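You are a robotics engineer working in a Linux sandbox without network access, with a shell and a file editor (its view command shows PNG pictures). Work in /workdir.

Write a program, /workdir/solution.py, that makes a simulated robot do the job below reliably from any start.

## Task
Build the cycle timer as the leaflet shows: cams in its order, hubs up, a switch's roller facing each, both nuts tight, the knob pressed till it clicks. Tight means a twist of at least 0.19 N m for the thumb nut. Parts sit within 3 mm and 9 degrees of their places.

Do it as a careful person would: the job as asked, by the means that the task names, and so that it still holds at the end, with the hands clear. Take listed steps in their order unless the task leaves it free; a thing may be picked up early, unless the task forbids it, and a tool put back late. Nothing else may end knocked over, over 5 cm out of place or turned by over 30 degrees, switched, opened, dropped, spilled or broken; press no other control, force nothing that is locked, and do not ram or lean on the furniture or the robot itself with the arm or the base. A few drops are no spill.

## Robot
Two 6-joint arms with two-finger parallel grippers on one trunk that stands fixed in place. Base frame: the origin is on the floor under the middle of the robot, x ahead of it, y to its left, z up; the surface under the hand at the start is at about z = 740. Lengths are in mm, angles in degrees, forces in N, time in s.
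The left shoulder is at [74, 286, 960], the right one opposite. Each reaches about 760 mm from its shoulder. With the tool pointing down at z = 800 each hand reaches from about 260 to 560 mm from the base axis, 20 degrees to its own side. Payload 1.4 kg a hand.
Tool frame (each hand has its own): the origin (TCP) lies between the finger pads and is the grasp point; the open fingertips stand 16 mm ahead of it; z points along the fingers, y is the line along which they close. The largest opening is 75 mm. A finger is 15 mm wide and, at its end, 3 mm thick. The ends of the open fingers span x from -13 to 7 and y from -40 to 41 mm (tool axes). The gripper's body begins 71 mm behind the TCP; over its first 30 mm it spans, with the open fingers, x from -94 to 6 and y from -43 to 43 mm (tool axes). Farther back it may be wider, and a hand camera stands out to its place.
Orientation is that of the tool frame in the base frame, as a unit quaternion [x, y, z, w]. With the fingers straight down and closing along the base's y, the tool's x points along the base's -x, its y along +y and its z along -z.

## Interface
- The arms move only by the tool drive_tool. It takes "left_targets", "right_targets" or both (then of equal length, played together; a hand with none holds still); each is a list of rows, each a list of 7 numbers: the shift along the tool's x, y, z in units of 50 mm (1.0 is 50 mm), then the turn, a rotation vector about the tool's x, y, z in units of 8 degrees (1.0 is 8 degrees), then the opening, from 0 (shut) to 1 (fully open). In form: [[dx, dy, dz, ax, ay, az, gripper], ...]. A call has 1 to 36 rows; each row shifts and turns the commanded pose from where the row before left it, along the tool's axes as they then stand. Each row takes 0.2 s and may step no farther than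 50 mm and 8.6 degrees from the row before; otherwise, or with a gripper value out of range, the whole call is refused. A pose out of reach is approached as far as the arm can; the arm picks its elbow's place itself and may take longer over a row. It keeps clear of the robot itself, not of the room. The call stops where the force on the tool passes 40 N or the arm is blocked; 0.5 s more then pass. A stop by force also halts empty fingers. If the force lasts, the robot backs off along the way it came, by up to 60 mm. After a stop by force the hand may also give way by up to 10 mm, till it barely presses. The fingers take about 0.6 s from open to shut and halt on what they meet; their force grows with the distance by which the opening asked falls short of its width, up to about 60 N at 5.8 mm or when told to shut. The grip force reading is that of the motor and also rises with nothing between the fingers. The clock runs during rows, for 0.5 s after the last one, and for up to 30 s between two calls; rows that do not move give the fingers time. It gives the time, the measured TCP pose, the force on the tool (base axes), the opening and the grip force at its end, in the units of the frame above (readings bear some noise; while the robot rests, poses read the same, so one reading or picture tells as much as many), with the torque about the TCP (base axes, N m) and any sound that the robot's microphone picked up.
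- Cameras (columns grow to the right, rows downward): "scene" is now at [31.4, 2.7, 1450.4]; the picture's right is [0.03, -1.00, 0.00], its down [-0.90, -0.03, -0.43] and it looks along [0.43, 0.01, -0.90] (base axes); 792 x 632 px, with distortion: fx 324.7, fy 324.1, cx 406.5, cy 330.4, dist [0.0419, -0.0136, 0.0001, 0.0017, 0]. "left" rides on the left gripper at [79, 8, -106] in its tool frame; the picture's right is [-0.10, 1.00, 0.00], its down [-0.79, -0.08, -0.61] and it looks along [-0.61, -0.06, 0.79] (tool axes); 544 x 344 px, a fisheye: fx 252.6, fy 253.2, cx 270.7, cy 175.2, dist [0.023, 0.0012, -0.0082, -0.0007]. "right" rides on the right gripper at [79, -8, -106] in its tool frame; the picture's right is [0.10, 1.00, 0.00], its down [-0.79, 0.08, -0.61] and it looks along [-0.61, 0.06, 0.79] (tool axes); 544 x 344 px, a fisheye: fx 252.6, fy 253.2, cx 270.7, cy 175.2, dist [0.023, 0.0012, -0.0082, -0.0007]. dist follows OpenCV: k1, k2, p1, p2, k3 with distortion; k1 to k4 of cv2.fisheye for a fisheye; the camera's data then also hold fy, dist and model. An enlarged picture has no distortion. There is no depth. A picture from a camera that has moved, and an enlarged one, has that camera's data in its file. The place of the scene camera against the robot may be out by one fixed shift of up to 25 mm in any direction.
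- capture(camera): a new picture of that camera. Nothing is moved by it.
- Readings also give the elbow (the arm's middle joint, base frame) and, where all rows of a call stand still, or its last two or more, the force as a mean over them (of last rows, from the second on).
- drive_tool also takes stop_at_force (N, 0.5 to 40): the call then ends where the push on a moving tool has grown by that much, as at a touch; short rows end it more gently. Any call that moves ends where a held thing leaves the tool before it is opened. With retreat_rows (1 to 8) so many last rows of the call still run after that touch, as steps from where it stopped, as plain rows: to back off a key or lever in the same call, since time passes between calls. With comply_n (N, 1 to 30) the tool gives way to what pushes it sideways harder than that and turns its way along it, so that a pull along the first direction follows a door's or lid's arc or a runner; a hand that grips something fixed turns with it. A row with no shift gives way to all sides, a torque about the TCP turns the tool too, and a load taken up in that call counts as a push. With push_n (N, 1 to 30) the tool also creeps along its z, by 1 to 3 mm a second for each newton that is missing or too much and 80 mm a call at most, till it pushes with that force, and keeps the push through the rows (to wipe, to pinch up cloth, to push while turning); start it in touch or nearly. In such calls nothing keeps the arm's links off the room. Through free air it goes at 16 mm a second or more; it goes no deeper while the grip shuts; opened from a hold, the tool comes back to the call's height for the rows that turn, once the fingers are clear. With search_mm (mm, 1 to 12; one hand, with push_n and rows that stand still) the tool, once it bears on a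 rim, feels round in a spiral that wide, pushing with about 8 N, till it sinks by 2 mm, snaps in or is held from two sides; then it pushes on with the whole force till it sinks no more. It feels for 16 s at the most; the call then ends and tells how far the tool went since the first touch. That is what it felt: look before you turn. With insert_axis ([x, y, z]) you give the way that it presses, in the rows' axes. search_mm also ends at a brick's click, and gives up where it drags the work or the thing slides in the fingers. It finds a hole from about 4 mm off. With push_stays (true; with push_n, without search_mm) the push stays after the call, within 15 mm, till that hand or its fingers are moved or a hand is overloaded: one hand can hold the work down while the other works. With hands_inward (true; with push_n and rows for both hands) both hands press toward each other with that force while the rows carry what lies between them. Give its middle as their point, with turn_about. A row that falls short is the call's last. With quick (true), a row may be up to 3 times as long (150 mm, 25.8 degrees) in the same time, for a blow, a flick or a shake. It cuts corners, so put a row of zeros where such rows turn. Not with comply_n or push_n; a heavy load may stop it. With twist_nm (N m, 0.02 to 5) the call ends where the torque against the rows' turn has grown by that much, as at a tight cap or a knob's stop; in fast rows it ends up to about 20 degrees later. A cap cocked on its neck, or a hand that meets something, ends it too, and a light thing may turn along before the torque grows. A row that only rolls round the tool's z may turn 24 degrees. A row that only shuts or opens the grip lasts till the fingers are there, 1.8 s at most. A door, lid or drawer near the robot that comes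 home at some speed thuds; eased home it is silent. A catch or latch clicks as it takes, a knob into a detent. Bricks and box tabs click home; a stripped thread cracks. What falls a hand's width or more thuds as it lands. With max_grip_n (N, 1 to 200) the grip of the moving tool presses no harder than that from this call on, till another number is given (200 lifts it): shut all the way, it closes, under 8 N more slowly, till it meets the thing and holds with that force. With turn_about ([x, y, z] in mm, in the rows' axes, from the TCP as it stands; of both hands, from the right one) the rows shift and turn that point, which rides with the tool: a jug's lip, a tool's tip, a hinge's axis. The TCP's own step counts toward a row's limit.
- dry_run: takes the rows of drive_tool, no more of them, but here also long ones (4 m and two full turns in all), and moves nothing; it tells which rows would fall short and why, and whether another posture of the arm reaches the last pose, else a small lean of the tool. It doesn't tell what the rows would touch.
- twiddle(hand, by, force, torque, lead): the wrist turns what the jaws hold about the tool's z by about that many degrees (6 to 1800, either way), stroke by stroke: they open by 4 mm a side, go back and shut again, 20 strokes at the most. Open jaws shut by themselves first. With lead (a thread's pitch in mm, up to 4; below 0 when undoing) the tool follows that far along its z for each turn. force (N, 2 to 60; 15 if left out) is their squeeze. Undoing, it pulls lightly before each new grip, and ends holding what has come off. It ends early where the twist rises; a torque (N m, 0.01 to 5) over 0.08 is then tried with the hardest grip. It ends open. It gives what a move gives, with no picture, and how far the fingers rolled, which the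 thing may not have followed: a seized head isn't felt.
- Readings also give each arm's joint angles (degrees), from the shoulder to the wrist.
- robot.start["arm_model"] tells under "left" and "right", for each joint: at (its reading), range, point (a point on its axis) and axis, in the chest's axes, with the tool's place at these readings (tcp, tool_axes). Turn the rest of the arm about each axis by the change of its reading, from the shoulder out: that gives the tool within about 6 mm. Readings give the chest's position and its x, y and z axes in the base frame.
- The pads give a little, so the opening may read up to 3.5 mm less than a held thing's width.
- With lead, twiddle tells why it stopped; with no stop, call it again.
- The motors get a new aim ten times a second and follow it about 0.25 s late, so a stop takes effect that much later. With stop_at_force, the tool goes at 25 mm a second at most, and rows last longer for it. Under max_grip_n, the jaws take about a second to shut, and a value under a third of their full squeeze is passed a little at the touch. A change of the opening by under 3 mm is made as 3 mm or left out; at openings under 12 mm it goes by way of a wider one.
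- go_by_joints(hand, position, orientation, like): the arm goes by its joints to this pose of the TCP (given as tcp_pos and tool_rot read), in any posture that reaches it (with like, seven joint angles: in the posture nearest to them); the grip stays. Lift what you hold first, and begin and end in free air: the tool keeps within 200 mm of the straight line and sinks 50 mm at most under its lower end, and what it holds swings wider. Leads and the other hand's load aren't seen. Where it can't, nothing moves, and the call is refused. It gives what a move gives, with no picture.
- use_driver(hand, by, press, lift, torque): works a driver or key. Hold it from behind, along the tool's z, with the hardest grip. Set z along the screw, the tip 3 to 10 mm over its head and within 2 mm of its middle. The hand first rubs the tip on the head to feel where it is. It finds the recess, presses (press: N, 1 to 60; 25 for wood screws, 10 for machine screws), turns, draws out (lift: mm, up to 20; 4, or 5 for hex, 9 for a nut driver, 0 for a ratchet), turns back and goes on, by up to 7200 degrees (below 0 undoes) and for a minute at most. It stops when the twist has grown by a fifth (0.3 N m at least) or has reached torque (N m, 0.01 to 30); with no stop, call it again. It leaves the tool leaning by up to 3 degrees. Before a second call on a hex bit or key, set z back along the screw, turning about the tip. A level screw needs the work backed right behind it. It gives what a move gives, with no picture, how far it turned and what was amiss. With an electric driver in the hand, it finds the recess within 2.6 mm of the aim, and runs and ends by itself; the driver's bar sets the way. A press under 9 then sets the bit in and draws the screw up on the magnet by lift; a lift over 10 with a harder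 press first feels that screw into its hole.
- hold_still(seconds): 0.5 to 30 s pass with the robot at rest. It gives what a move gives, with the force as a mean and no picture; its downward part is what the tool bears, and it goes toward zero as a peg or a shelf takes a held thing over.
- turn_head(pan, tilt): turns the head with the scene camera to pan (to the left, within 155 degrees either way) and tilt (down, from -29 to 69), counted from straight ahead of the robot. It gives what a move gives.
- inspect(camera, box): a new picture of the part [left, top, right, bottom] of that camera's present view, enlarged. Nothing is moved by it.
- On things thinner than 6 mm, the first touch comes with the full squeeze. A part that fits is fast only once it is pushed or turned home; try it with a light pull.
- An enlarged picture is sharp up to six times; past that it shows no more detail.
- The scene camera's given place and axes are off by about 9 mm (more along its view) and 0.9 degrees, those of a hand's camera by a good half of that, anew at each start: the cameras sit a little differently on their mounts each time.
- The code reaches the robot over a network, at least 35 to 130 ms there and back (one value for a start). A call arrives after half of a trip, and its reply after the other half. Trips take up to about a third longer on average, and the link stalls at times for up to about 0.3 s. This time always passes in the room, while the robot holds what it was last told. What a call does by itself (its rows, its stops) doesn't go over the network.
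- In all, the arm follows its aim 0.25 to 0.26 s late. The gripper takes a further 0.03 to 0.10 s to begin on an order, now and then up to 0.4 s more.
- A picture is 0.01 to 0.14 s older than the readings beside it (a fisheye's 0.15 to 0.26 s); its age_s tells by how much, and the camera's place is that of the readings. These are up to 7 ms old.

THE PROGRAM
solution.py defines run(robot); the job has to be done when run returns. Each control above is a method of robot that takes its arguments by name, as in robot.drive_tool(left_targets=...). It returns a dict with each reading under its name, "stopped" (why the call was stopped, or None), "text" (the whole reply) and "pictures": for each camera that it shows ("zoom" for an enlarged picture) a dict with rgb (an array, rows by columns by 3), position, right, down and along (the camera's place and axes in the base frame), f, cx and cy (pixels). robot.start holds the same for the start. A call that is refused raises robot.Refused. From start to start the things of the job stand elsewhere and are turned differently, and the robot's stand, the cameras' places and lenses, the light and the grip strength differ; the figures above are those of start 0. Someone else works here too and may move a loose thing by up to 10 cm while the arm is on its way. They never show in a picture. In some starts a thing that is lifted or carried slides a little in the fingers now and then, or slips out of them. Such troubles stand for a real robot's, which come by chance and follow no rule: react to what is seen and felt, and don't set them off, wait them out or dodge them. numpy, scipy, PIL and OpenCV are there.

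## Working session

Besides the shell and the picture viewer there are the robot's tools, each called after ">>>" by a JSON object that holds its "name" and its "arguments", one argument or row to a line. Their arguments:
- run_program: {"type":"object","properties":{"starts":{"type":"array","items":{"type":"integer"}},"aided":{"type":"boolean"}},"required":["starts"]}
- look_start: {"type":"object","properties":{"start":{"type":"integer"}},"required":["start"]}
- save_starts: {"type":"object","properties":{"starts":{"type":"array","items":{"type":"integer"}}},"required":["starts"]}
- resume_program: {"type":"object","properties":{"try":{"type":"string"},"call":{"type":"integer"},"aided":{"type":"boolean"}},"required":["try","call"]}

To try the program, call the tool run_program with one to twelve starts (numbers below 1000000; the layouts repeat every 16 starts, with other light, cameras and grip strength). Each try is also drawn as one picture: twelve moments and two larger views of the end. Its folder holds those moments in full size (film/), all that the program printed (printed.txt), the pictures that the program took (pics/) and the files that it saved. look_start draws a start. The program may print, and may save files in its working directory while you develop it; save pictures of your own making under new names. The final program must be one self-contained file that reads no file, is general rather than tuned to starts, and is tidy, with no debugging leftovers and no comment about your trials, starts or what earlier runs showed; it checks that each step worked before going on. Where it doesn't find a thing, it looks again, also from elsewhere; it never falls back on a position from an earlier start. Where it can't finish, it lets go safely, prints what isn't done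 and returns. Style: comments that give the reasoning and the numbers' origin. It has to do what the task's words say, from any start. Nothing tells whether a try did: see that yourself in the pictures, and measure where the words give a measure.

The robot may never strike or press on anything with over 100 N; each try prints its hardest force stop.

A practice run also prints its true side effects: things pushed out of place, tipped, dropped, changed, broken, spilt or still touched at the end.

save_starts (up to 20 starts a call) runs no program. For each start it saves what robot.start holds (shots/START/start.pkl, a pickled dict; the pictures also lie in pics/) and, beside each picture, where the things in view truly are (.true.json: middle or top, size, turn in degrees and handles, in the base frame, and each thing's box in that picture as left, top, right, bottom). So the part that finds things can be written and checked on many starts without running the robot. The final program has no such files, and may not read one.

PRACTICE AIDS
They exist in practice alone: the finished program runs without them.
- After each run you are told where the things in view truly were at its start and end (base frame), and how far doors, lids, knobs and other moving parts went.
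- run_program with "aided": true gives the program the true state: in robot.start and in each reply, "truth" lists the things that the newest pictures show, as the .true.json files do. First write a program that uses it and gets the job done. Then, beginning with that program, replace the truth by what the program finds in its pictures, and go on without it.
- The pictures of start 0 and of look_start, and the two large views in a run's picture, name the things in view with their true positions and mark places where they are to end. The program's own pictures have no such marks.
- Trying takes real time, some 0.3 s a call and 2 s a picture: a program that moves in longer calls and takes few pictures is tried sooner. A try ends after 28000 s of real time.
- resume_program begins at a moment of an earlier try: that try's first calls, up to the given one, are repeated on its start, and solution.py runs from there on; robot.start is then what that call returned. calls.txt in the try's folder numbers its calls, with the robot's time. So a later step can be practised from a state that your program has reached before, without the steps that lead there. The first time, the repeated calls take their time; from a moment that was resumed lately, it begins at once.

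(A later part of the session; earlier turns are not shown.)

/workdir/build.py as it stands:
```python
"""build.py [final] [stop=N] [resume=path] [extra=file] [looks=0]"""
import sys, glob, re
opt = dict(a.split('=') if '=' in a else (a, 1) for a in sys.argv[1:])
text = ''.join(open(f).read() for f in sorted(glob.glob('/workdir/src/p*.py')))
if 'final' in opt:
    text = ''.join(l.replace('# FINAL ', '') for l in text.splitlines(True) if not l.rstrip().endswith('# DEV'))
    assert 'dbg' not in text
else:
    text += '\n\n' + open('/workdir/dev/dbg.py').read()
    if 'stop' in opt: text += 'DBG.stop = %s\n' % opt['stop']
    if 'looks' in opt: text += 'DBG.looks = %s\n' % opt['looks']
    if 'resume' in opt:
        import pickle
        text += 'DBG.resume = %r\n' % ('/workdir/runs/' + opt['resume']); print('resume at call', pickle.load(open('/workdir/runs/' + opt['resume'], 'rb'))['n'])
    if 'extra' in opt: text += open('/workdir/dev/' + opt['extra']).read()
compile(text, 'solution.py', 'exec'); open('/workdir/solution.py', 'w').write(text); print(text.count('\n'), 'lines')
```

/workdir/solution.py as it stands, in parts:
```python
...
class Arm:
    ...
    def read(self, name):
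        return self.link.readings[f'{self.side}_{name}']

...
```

```bash
cd /workdir && python3 build.py final && python3 -m pyflakes solution.py 2>&1 | head; wc solution.py; sed -n 1,420p solution.py
```

```text
2721 lines
python3.13: No module named pyflakes
  2721  17330 134839 solution.py
"""Builds the cycle timer.

The head camera finds the parts and reads the cams' order off the leaflet. The arms'
readings are some millimetres and degrees off, so every grasp and every fit is aimed with
the hand's camera, by laying edge models of the parts over its pictures. A part that the
fitting arm cannot take the right way round is first set down where it can; one that is too
far to grip is slid nearer; one that has fallen over is tipped back upright. Each part is
looked at on its seat before the next step; the nuts are felt tight, the knob heard to click.

Lengths are in mm, angles in degrees, forces in N. Poses are 4 x 4 matrices.
"""
from contextlib import suppress
from copy import copy
from functools import lru_cache
from itertools import permutations, product
from types import SimpleNamespace

import cv2
import numpy as np
from scipy.spatial import ConvexHull
from scipy.spatial.transform import Rotation


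class Trouble(Exception):
    """A step did not work out; the text says which."""


class Refusal(Trouble):
    """The robot would not do it, and nothing has moved."""


# The last two come of a picture or a pose that leaves nothing to reckon with.
MISHAPS = Trouble, ValueError, cv2.error


# ---------------------------------------------------------------------------- geometry

rad, deg, norm = np.radians, np.degrees, np.linalg.norm


def rx(angle):
    c, s = np.cos(rad(angle)), np.sin(rad(angle))
    return np.array([[1, 0, 0], [0, c, -s], [0, s, c]])


def ry(angle):
    c, s = np.cos(rad(angle)), np.sin(rad(angle))
    return np.array([[c, 0, s], [0, 1, 0], [-s, 0, c]])


def rz(angle):
    c, s = np.cos(rad(angle)), np.sin(rad(angle))
    return np.array([[c, -s, 0], [s, c, 0], [0, 0, 1]])


def pose(R=None, p=(0, 0, 0)):
    T = np.eye(4)
    if R is not None:
        T[:3, :3] = R
    T[:3, 3] = p
    return T


def shift(x=0., y=0., z=0.):
    return pose(None, (x, y, z))


def inv(T):
    return pose(T[:3, :3].T, -T[:3, :3].T @ T[:3, 3])


def apply(T, points):
    return np.asarray(points) @ T[:3, :3].T + T[:3, 3]


def rotvec(R):
    return Rotation.from_matrix(R[:3, :3]).as_rotvec(degrees=True)


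def twist(d):
    """The pose of a shift d[:3] and a rotation vector d[3:]."""
    return pose(cv2.Rodrigues(rad(np.asarray(d[3:], float)))[0], d[:3])


def untwist(T):
    return np.r_[T[:3, 3], rotvec(T)]


def wrap(angle):
    return (angle + 180) % 360 - 180


def yaw_of(T):
    return deg(np.arctan2(T[1, 0], T[0, 0]))


def tilt_of(T):
    return deg(np.arccos(np.clip(T[2, 2], -1, 1)))


def nearest_rotation(M):
    U, _, V = np.linalg.svd(M)
    return U @ V


def pointing_down(yaw, pitch=0., roll=0.):
    """The tool's orientation; with yaw 0 its camera is on the robot's side, and a
    positive pitch tips the fingers away from the camera."""
    return rz(yaw) @ ry(180 - pitch) @ rx(roll)


# ---------------------------------------------------------------------------- kinematics
# The links are those of robot.start["arm_model"], written out so that the inverse is in
# closed form. q is: base, shoulder, elbow, wrist pitch, wrist swing, roll.

SIDE = {'left': 1, 'right': -1}
UPPER_ARM, FOREARM, WRIST, ELBOW_BEND = 264., 252.2, 74., 13.76
WRIST_TO_TCP = np.array([44., 0, 166.3])
Q_LOW = np.array([-148., -88, 2, -88, -88, -118])
Q_HIGH = np.array([148., 118, 162, 88, 88, 118])     # a tighter elbow meets the robot's body


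def arm_base(side):
    return np.array([60., 300 * SIDE[side], 960])


def link_angles(q):
    return rad([q[1], q[1] + q[2] - ELBOW_BEND, q[1] + q[2] + q[3]])


def forward(side, q):
    a, links, turn = link_angles(q), np.array([UPPER_ARM, FOREARM, WRIST]), rz(q[0])
    wrist = arm_base(side) + turn @ [20 + links @ np.sin(a), 0, links @ np.cos(a)]
    R = turn @ ry(q[1] + q[2] + q[3]) @ rx(-q[4]) @ rz(q[5])
    return pose(R, wrist + R @ WRIST_TO_TCP)


def forearm(side, q):
    """Points on the axes of the forearm's lower half, of the link from there to the wrist and
    of the motor that stands out from the wrist at right angles."""
    a = link_angles(q.T)[[0, 1, 2, 2]].T - (0, 0, 0, np.pi / 2)
    shares = np.array([[1, .7, 0, 0], [1, 1, 0, 0], [1, 1, .5, 0], [1, 1, 1, 0], [1, 1, 1, .5], [1, 1, 1, 1]])
    links, turn = (shares * (UPPER_ARM, FOREARM, WRIST, 80)).T, rad(q[..., :1])
    out = 20 + np.sin(a) @ links
    return arm_base(side) + np.stack([out * np.cos(turn), out * np.sin(turn), np.cos(a) @ links], -1)


def inverse(side, T):
    """Joint angles for one pose or a stack of poses; NaN where out of reach."""
    R = T[..., :3, :3]
    wrist = T[..., :3, 3] - R @ WRIST_TO_TCP - arm_base(side)
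    base = np.arctan2(wrist[..., 1], wrist[..., 0])
    c, s = np.cos(base)[..., None], np.sin(base)[..., None]
    ahead, across = c * R[..., 0, :] + s * R[..., 1, :], c * R[..., 1, :] - s * R[..., 0, :]
    pitch = np.arctan2(ahead[..., 2], R[..., 2, 2]) % (2 * np.pi)
    out = np.hypot(wrist[..., 0], wrist[..., 1]) - 20 - WRIST * np.sin(pitch)
    up = wrist[..., 2] - WRIST * np.cos(pitch)
    k = (out ** 2 + up ** 2 - UPPER_ARM ** 2 - FOREARM ** 2) / (2 * UPPER_ARM * FOREARM)
    bend = np.arccos(np.where(abs(k) <= 1, k, np.nan))
    shoulder = np.arctan2(out, up) - np.arctan2(FOREARM * np.sin(bend),
                                                UPPER_ARM + FOREARM * np.cos(bend))
    elbow = bend + rad(ELBOW_BEND)
    return deg(np.stack([base, shoulder, elbow, pitch - shoulder - elbow,
                         np.arcsin(np.clip(across[..., 2], -1, 1)),
                         np.arctan2(across[..., 0], across[..., 1])], -1))


def joint_margin(q):
    """Degrees to the nearest joint limit; the stretched elbow counts as one."""
    room = np.minimum(np.minimum(q - Q_LOW, Q_HIGH - q).min(-1), (q[..., 2] - ELBOW_BEND - 8) / 3)
    return np.nan_to_num(room, nan=-90.)


# ---------------------------------------------------------------------------- pictures

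FAINT = .06     # a step in brightness, as a share of the brightness, that is still an edge


def to_pixels(lens, points):
    """Projects points given in the camera's axes, by OpenCV's lens models."""
    x, y, z = np.moveaxis(np.asarray(points, float), -1, 0)
    k = lens.get('dist')
    if lens.get('model') == 'fisheye':
        r = np.maximum(np.hypot(x, y), 1e-9)
        t = np.arctan2(r, z)
        s = t * (1 + k[0] * t ** 2 + k[1] * t ** 4 + k[2] * t ** 6 + k[3] * t ** 8) / r
        a, b = x * s, y * s
    else:
        z = np.maximum(z, 1e-3)
        a, b = x / z, y / z
        if lens.get('model'):
            r2 = np.minimum(a * a + b * b, 3.)
            s = 1 + k[0] * r2 + k[1] * r2 ** 2 + k[4] * r2 ** 3
            a, b = (a * s + 2 * k[2] * a * b + k[3] * (r2 + 2 * a * a),
                    b * s + k[2] * (r2 + 2 * b * b) + 2 * k[3] * a * b)
    return np.stack([lens['cx'] + lens['f'] * a, lens['cy'] + lens.get('fy', lens['f']) * b], -1)


def sample(image, uv):
    uv = uv.astype(np.float32)
    return cv2.remap(image, uv[..., 0], uv[..., 1], cv2.INTER_LINEAR)


def edge_tensor(rgb, blur):
    """Colour gradients as (xx, xy, yy), relative to the light so that shade counts alike."""
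    image = cv2.GaussianBlur(rgb.astype(np.float32), (0, 0), blur)
    light = cv2.GaussianBlur(image.max(2), (0, 0), 3 * blur) + 40
    gx, gy = cv2.Sobel(image, cv2.CV_32F, 1, 0), cv2.Sobel(image, cv2.CV_32F, 0, 1)
    gain = (float(np.hypot(blur, 1.)) * 2.5 / 8 / light) ** 2   # a sharp step reads its height
    return np.stack([(gx * gx).sum(2), (gx * gy).sum(2), (gy * gy).sum(2)], 2) * gain[..., None]


def edge_field(rgb, valid, spread=1.):
    """Edges as unit vectors of twice their angle: clutter then averages out."""
    J = edge_tensor(rgb, 1.)
    strength = J[..., 0] + J[..., 2] + (1.5 * FAINT) ** 2
    field = np.stack([J[..., 0] - J[..., 2], 2 * J[..., 1]], 2) * (valid / strength)[..., None]
    return cv2.GaussianBlur(field.astype(np.float32), (0, 0), spread)


class View:
    """A picture, with the camera that took it and the readings of that moment."""

    def __init__(self, picture, camera, q=None, width=None):
        self.lens, self.rgb, self.f = picture, picture['rgb'], picture['f']
        self.camera, self.q, self.width = camera, q, width
        axes = np.stack([picture['right'], picture['down'], picture['along']], 1)
        self.given_pose = pose(nearest_rotation(axes), picture['position'])
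        self.tensors = {}

    def pixels(self, points):
        return to_pixels(self.lens, points)

    def inside(self, uv, margin=3):
        size = np.array(self.rgb.shape[1::-1])
        return ((uv > margin) & (uv < size - 1 - margin)).all(-1)

    def colours(self, points):
        uv = self.pixels(points)
        return sample(self.rgb, uv[None])[0][self.inside(uv, 0)].astype(float)

    def from_above(self, T, z, half, scale):
        """The plane at height z over T, as a square map with scale pixels to the mm."""
        steps = np.arange(-int(half * scale), int(half * scale) + 1) / scale
        x, y = np.meshgrid(steps, steps)
        uv = self.pixels(apply(T, np.stack([x, y, np.full_like(x, z)], -1)))
        shrink = self.f / norm(T[:3, 3]) / scale
        rgb = cv2.GaussianBlur(self.rgb, (0, 0), .4 * shrink) if shrink > 1.3 else self.rgb
        return sample(rgb, uv), self.inside(uv, 3 + 2 * shrink)

    def nearest_edges(self, uv, normal, sigma):
        """Along each normal, the offset and strength of the likeliest edge."""
        blur = 1. if sigma < 3.5 else 2.
        if blur not in self.tensors:
            self.tensors[blur] = edge_tensor(self.rgb, blur)
        step = blur / 2
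        count = int(np.ceil(2.5 * sigma / step)) + 1
        offsets = np.arange(-count, count + 1) * step
        J = sample(self.tensors[blur], uv[:, None] + offsets[:, None] * normal[:, None])
        nx, ny = normal[:, :1], normal[:, 1:]
        power = np.maximum(J[..., 0] * nx * nx + 2 * J[..., 1] * nx * ny + J[..., 2] * ny * ny, 1e-12)
        g = np.sqrt(power)
        aligned = (power / (J[..., 0] + J[..., 2] + 1e-9)) ** 3
        merit = (power / (power + FAINT ** 2) * aligned * g ** .25)[:, 1:-1]
        merit = merit * ((g[:, 1:-1] >= g[:, :-2]) & (g[:, 1:-1] > g[:, 2:]))
        best = np.argmax(merit * np.exp(-.5 * (offsets[1:-1] / sigma) ** 2), 1)
        row = np.arange(len(uv))
        a, b, c = g[row, best], g[row, best + 1], g[row, best + 2]
        summit = np.clip(.5 * (a - c) / np.minimum(a - 2 * b + c, -1e-9), -1, 1)
        return offsets[best + 1] + step * summit, merit[row, best]


# ---------------------------------------------------------------------------- edge models

def arc(radius, start=0., end=360., count=None, at=(0., 0.)):
    angles = rad(np.linspace(start, end, count or max(3, round((end - start) / 8)),
                             endpoint=end - start < 360))
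    return radius * np.stack([np.cos(angles), np.sin(angles)], 1) + at


def rect(x0, x1, y0, y1):
    return np.array([[x0, y0], [x1, y0], [x1, y1], [x0, y1]], float)


def level(xy, z):
    return np.c_[xy, np.full(len(xy), z)]


class Shape:
    """The edges that a thing shows, as weighted points, and the convex lumps that hide."""

    def __init__(self, top, gap=1.2):
        self.top, self.gap = top, gap       # top: the height of the face that shows best
        self.points, self.tangents, self.weights = np.zeros((0, 3)), np.zeros((0, 3)), np.zeros(0)
        self.lumps, self.limbs = [], []

    def edge(self, corners, closed=False, weight=1., gap=None):
        corners = np.asarray(corners, float)
        if closed:
            corners = np.vstack([corners, corners[:1]])
        legs = np.diff(corners, axis=0)
        lengths = norm(legs, axis=1)
        run = np.r_[0, np.cumsum(lengths)]
        count = max(1, round(run[-1] / (gap or self.gap)))
        at = (np.arange(count) + .5) * run[-1] / count
        leg = np.searchsorted(run, at) - 1
        tangents = legs[leg] / lengths[leg, None]
        self.points = np.vstack([self.points, corners[leg] + tangents * (at - run[leg])[:, None]])
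        self.tangents = np.vstack([self.tangents, tangents])
        self.weights = np.r_[self.weights, np.full(count, weight)]

    def circle(self, radius, z, at=(0., 0.), weight=1., gap=None):
        self.edge(level(arc(radius, at=at), z), True, weight, gap or min(self.gap, radius / 2))

    def lump(self, corners):
        planes = np.unique(ConvexHull(corners).equations.round(5), axis=0).astype(np.float32)
        centre = np.mean(corners, axis=0)
        self.lumps.append((planes, centre, norm(corners - centre, axis=1).max()))

    def prism(self, xy, z0, z1):
        self.lump(np.vstack([level(xy, z0), level(xy, z1)]))

    def block(self, xy, z0, z1, foot=.6):
        self.edge(level(xy, z1), True)
        if foot:
            self.edge(level(xy, z0), True, foot)
            for corner in xy:
                self.edge([[*corner, z0], [*corner, z1]], weight=foot)
        self.prism(xy, z0, z1)

    def limb(self, radius, z0, z1, at=(0., 0.), start=0., end=360.):
        """The outline of a round side, whose place depends on where the eye is."""
        count = max(1, round((z1 - z0) / self.gap))
        self.limbs.append((at, radius, z0 + (np.arange(count) + .5) * (z1 - z0) / count, start, end))

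    def rod(self, radius, z0, z1, at=(0., 0.), top=1., foot=.5):
        for z, weight in ((z1, top), (z0, foot)):
            if weight:
                self.circle(radius, z, at, weight)
        self.limb(radius, z0, z1, at)
        self.prism(arc(radius, count=24 if radius > 8 else 10, at=at), z0, z1)

    def hides(self, points, eye, grow=-.12):
        """Which of the points have a lump between them and the eye."""
        hidden = np.zeros(len(points), bool)
        rays = eye - points
        rays /= norm(rays, axis=1)[:, None]
        for planes, centre, radius in self.lumps:
            aside = centre - points
            miss = (aside ** 2).sum(1) - np.maximum((aside * rays).sum(1), 0) ** 2
            near = np.flatnonzero((miss < (radius + 2 * abs(grow)) ** 2) & ~hidden)
            a = points[near].astype(np.float32) @ planes[:, :3].T + (planes[:, 3] - grow)
            b = (planes[:, :3] @ eye + planes[:, 3] - grow).astype(np.float32)
            t = a / (a - b + 1e-9)
            enter = np.where(a > 0, np.where(b < 0, t, 2), 0).max(1)
            hidden[near] = enter < np.where((a <= 0) & (b > 0), t, 1).min(1)
        return hidden

    def seen_from(self, eye):
        """Points, tangents and weights of the edges that the shape itself leaves in view."""
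        points, tangents, weights = [self.points], [self.tangents], [self.weights]
        for at, radius, z, start, end in self.limbs:
            dx, dy = eye[:2] - at
            if np.hypot(dx, dy) < 1.5 * radius:
                continue
            for side in (1, -1):
                angle = np.arctan2(dy, dx) + side * np.arccos(radius / np.hypot(dx, dy))
                if (deg(angle) - start) % 360 <= end - start:
                    xy = radius * np.array([np.cos(angle), np.sin(angle)]) + at
                    points.append(np.c_[np.tile(xy, (len(z), 1)), z])
                    tangents.append(np.tile([0, 0, 1.], (len(z), 1)))
                    weights.append(np.ones(len(z)))
        edges = [np.concatenate(a) for a in (points, tangents, weights)]
        shown = ~self.hides(edges[0], eye)
        return [a[shown] for a in edges]

    def stencil(self, eye, yaw, scale):
        """The edge field of the turned shape in a map of the plane of its top."""
        points, tangents, weights = self.seen_from(rz(-yaw) @ eye)
        points, tangents = points @ rz(yaw).T, tangents @ rz(yaw).T

        def drop(p):
            return (eye + (p - eye) * ((self.top - eye[2]) / (p[:, 2:] - eye[2])))[:, :2]
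        xy = drop(points)
        along = (drop(points + .1 * tangents) - xy) / .1
        weights = weights * np.minimum(norm(along, axis=1), 1)
        angle = 2 * np.arctan2(along[:, 0], -along[:, 1])
        half = int(np.ceil(abs(xy).max() * scale))
        column, row = (np.round(xy * scale).astype(int) + half).T
        stencil = np.zeros((2 * half + 1, 2 * half + 1, 2), np.float32)
        np.add.at(stencil, (row, column),
                  np.stack([np.cos(angle), np.sin(angle)], 1) * (weights / weights.sum())[:, None])
        return stencil


class MovedShape(Shape):
    """A shape as it stands at the pose T."""

    def __init__(self, shape, T, top):
        super().__init__(top)
        self.shape, self.T = shape, T

    def hides(self, points, eye, grow=-.12):
        return self.shape.hides(apply(inv(self.T), points), apply(inv(self.T), eye), grow)

    def seen_from(self, eye):
        points, tangents, weights = self.shape.seen_from(apply(inv(self.T), eye))
        return apply(self.T, points), tangents @ self.T[:3, :3].T, weights


def visible_edges(shape, T, view, screens=()):
    """The edges of the shape at T (in the camera's axes) that the picture should show.
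    A screen is (shape, pose, margin) of something that may stand in front."""
    edges = shape.seen_from(inv(T)[:3, 3])
    placed = apply(T, edges[0])
    shown = (placed[:, 2] > 10) & view.inside(view.pixels(placed))
    for screen, at, margin in screens:
        back = inv(at)
        shown[shown] = ~screen.hides(apply(back, placed[shown]), back[:3, 3], margin)
    return [a[shown] for a in edges]
```

```bash
cd /workdir && python3 - <<'E'
import ast, re, builtins, symtable
src=open('solution.py').read()
tree=ast.parse(src)
names=[n.id for n in ast.walk(tree) if isinstance(n,ast.Name) and isinstance(n.ctx,ast.Load)]
attrs=[n.attr for n in ast.walk(tree) if isinstance(n,ast.Attribute) and isinstance(n.ctx,ast.Load)]
S=set(names); A=set(attrs)
top=set()
for n in tree.body:
    if isinstance(n,(ast.Import,ast.ImportFrom)):
        for a in n.names:
            nm=(a.asname or a.name).split('.')[0]; top.add(nm)
            if nm not in S: print('unused import',nm)
    elif isinstance(n,(ast.FunctionDef,ast.ClassDef)):
        top.add(n.name)
        if n.name not in S and n.name!='run': print('unused def',n.name)
    elif isinstance(n,ast.Assign):
        for t in n.targets:
            for x in ast.walk(t):
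                if isinstance(x,ast.Name):
                    top.add(x.id)
                    if x.id not in S: print('unused const',x.id)
for c in [n for n in tree.body if isinstance(n,ast.ClassDef)]:
    for f in c.body:
        if isinstance(f,ast.FunctionDef) and not f.name.startswith('__') and f.name not in A: print('unused method',c.name,f.name)
stored={n.attr for n in ast.walk(tree) if isinstance(n,ast.Attribute) and isinstance(n.ctx,ast.Store)}
print('attrs stored never read',stored-A)
# undefined globals & unused locals
def walk(t):
    for s in t.get_symbols():
        if t.get_type()=='function' or str(t.get_type()).endswith('FUNCTION') or str(t.get_type())=='function':
            if s.is_global() and s.get_name() not in top and not hasattr(builtins,s.get_name()): print('undefined',t.get_name(),s.get_name())
    for c in t.get_children(): walk(c)
walk(symtable.symtable(src,'s','exec'))
for f in ast.walk(tree):
    if isinstance(f,ast.FunctionDef):
        loads={n.id for n in ast.walk(f) if isinstance(n,ast.Name) and isinstance(n.ctx,ast.Load)}
        st={n.id for n in ast.walk(f) if isinstance(n,ast.Name) and isinstance(n.ctx,ast.Store)}
        args={a.arg for a in f.args.args}
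        u=(st|args)-loads-{'_','self'}
        if u: print('unused local',f.name,u)
print(max(len(l) for l in src.splitlines()))
E
grep -n -i -E "open\(|pickle|truth|start [0-9]|trial|run [0-9]|debug|DEV|FINAL|imwrite|\.save|earlier|TODO" solution.py; grep -n "print(" solution.py
```

```text
attrs stored never read set()
117
2720:    finally:
2310:            print('While looking for the parts:', trouble)
2328:                print(f'At the {name}: {trouble}')
2363:                print('While clearing the hands:', trouble)
2716:        print('The cycle timer is built.')
2719:        print(f'Stopped, because {trouble}. Not done: {left}.')
```

```bash
cd /workdir && grep -c WEDGED runs/033_*/dbg.txt; cat runs/033_start131/printed.txt | head; grep -n -i -B6 -A14 "not seen in the fingers" runs/033_start131/dbg.txt | cut -c1-200 | head -60
```

```text
runs/033_start129/dbg.txt:0
runs/033_start131/dbg.txt:0
runs/033_start133/dbg.txt:0
runs/033_start134/dbg.txt:0
runs/033_start135/dbg.txt:0
runs/033_start136/dbg.txt:0
runs/033_start137/dbg.txt:0
runs/033_start139/dbg.txt:0
runs/033_start140/dbg.txt:0
runs/033_start141/dbg.txt:0
runs/033_start143/dbg.txt:0
runs/033_start145/dbg.txt:0
At the thumb nut: the thumb nut is not seen in the fingers
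The cycle timer is built.
steps left 0 sim 1400 real 4833 cpu 142
756- 654 1020.8 learn thumb nut left score 0.61 surprise 0.6 [-1.06  0.07  0.58  0.09 -0.01  0.48]
757- 656 1024.9 settle [ 0.1  -0.06  0.1   0.15 -0.08  0.12] droop [-0.    0.16  0.43 -0.2  -0.05 -0.06] at [-53.  56.  73.  50.  -1.  92.]
758- 657 1026.5 stroke 1.58 [-0.02  0.73 -0.12 -0.03  0.09  0.13] aim 1.61 [-1.2, 3.7, 2.3]
759- 657 1026.5 pick off [ 0.67  0.04 -0.81  0.    0.01  0.16] height 0.81
760- 658 1027.6 grip 24.00 24.54 54.90 height 0.79
761- 660 1029.0 fit load thumb nut score 0.22 n 138 [-1.42 -0.79 -8.09  0.34 -0.52  0.23]
762: 660 1029.0 TROUBLE the thumb nut is not seen in the fingers 
763- 662 1031.4 put down thumb nut [385.   -45.   737.96] tilt 0 [-51.  59.  67.  54.  -1.  74.]
764- 663 1032.3 route (0, 0, 8, 8) (2, 0.25, 25)
765- 667 1039.5 plan thumb nut left cost 3.4 180 (0, 0) [385.51 -46.77] None
766- 668 1041.4 route (0, 6, 9, 9) (2, 0.25, 25)
767- 670 1043.2 fit measure thumb nut score 0.66 n 210 misfit 0.74 spread [3.42 3.4  0.91 0.25 0.25 3.02]
768- 670 1043.2 learn thumb nut left score 0.66 surprise 1.5 [ 1.5   0.48  2.33 -0.    0.12  0.29]
769- 672 1047.6 settle [ 0.09  0.39 -0.47  0.16  0.02  0.04] droop [ 0.03  0.14  0.47 -0.15 -0.07 -0.02] at [-51.  54.  76.  49.  -1. 104.]
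770- 673 1049.1 stroke 1.57 [-0.18  0.81 -0.1   0.11  0.15 -0.06] aim 1.38 [-3.0, 2.5, 3.2]
771- 673 1049.1 pick off [0.08 0.93 1.03 0.18 0.12 0.07] height -1.03
772- 674 1050.3 grip 24.30 24.53 54.80 height -1.14
773- 676 1051.8 fit load thumb nut score 0.59 n 138 [-1.03  0.18 -1.28  1.85 -0.49  0.14]
774- 676 1051.8 turn cost 3.58 short 1.00
775- 677 1052.8 route (0, 4, 9, 8) (2, 0.25, 25)
776- 679 1055.8 fit load thumb nut score 0.60 n 138 [ 0.13  0.26  0.14  1.18  0.16 -0.06]
```

```bash
cd /workdir && cp solution.py final_033.py && md5sum solution.py
```

```text
94348a9d433468cb6de9902c7aa22e5c  solution.py
```

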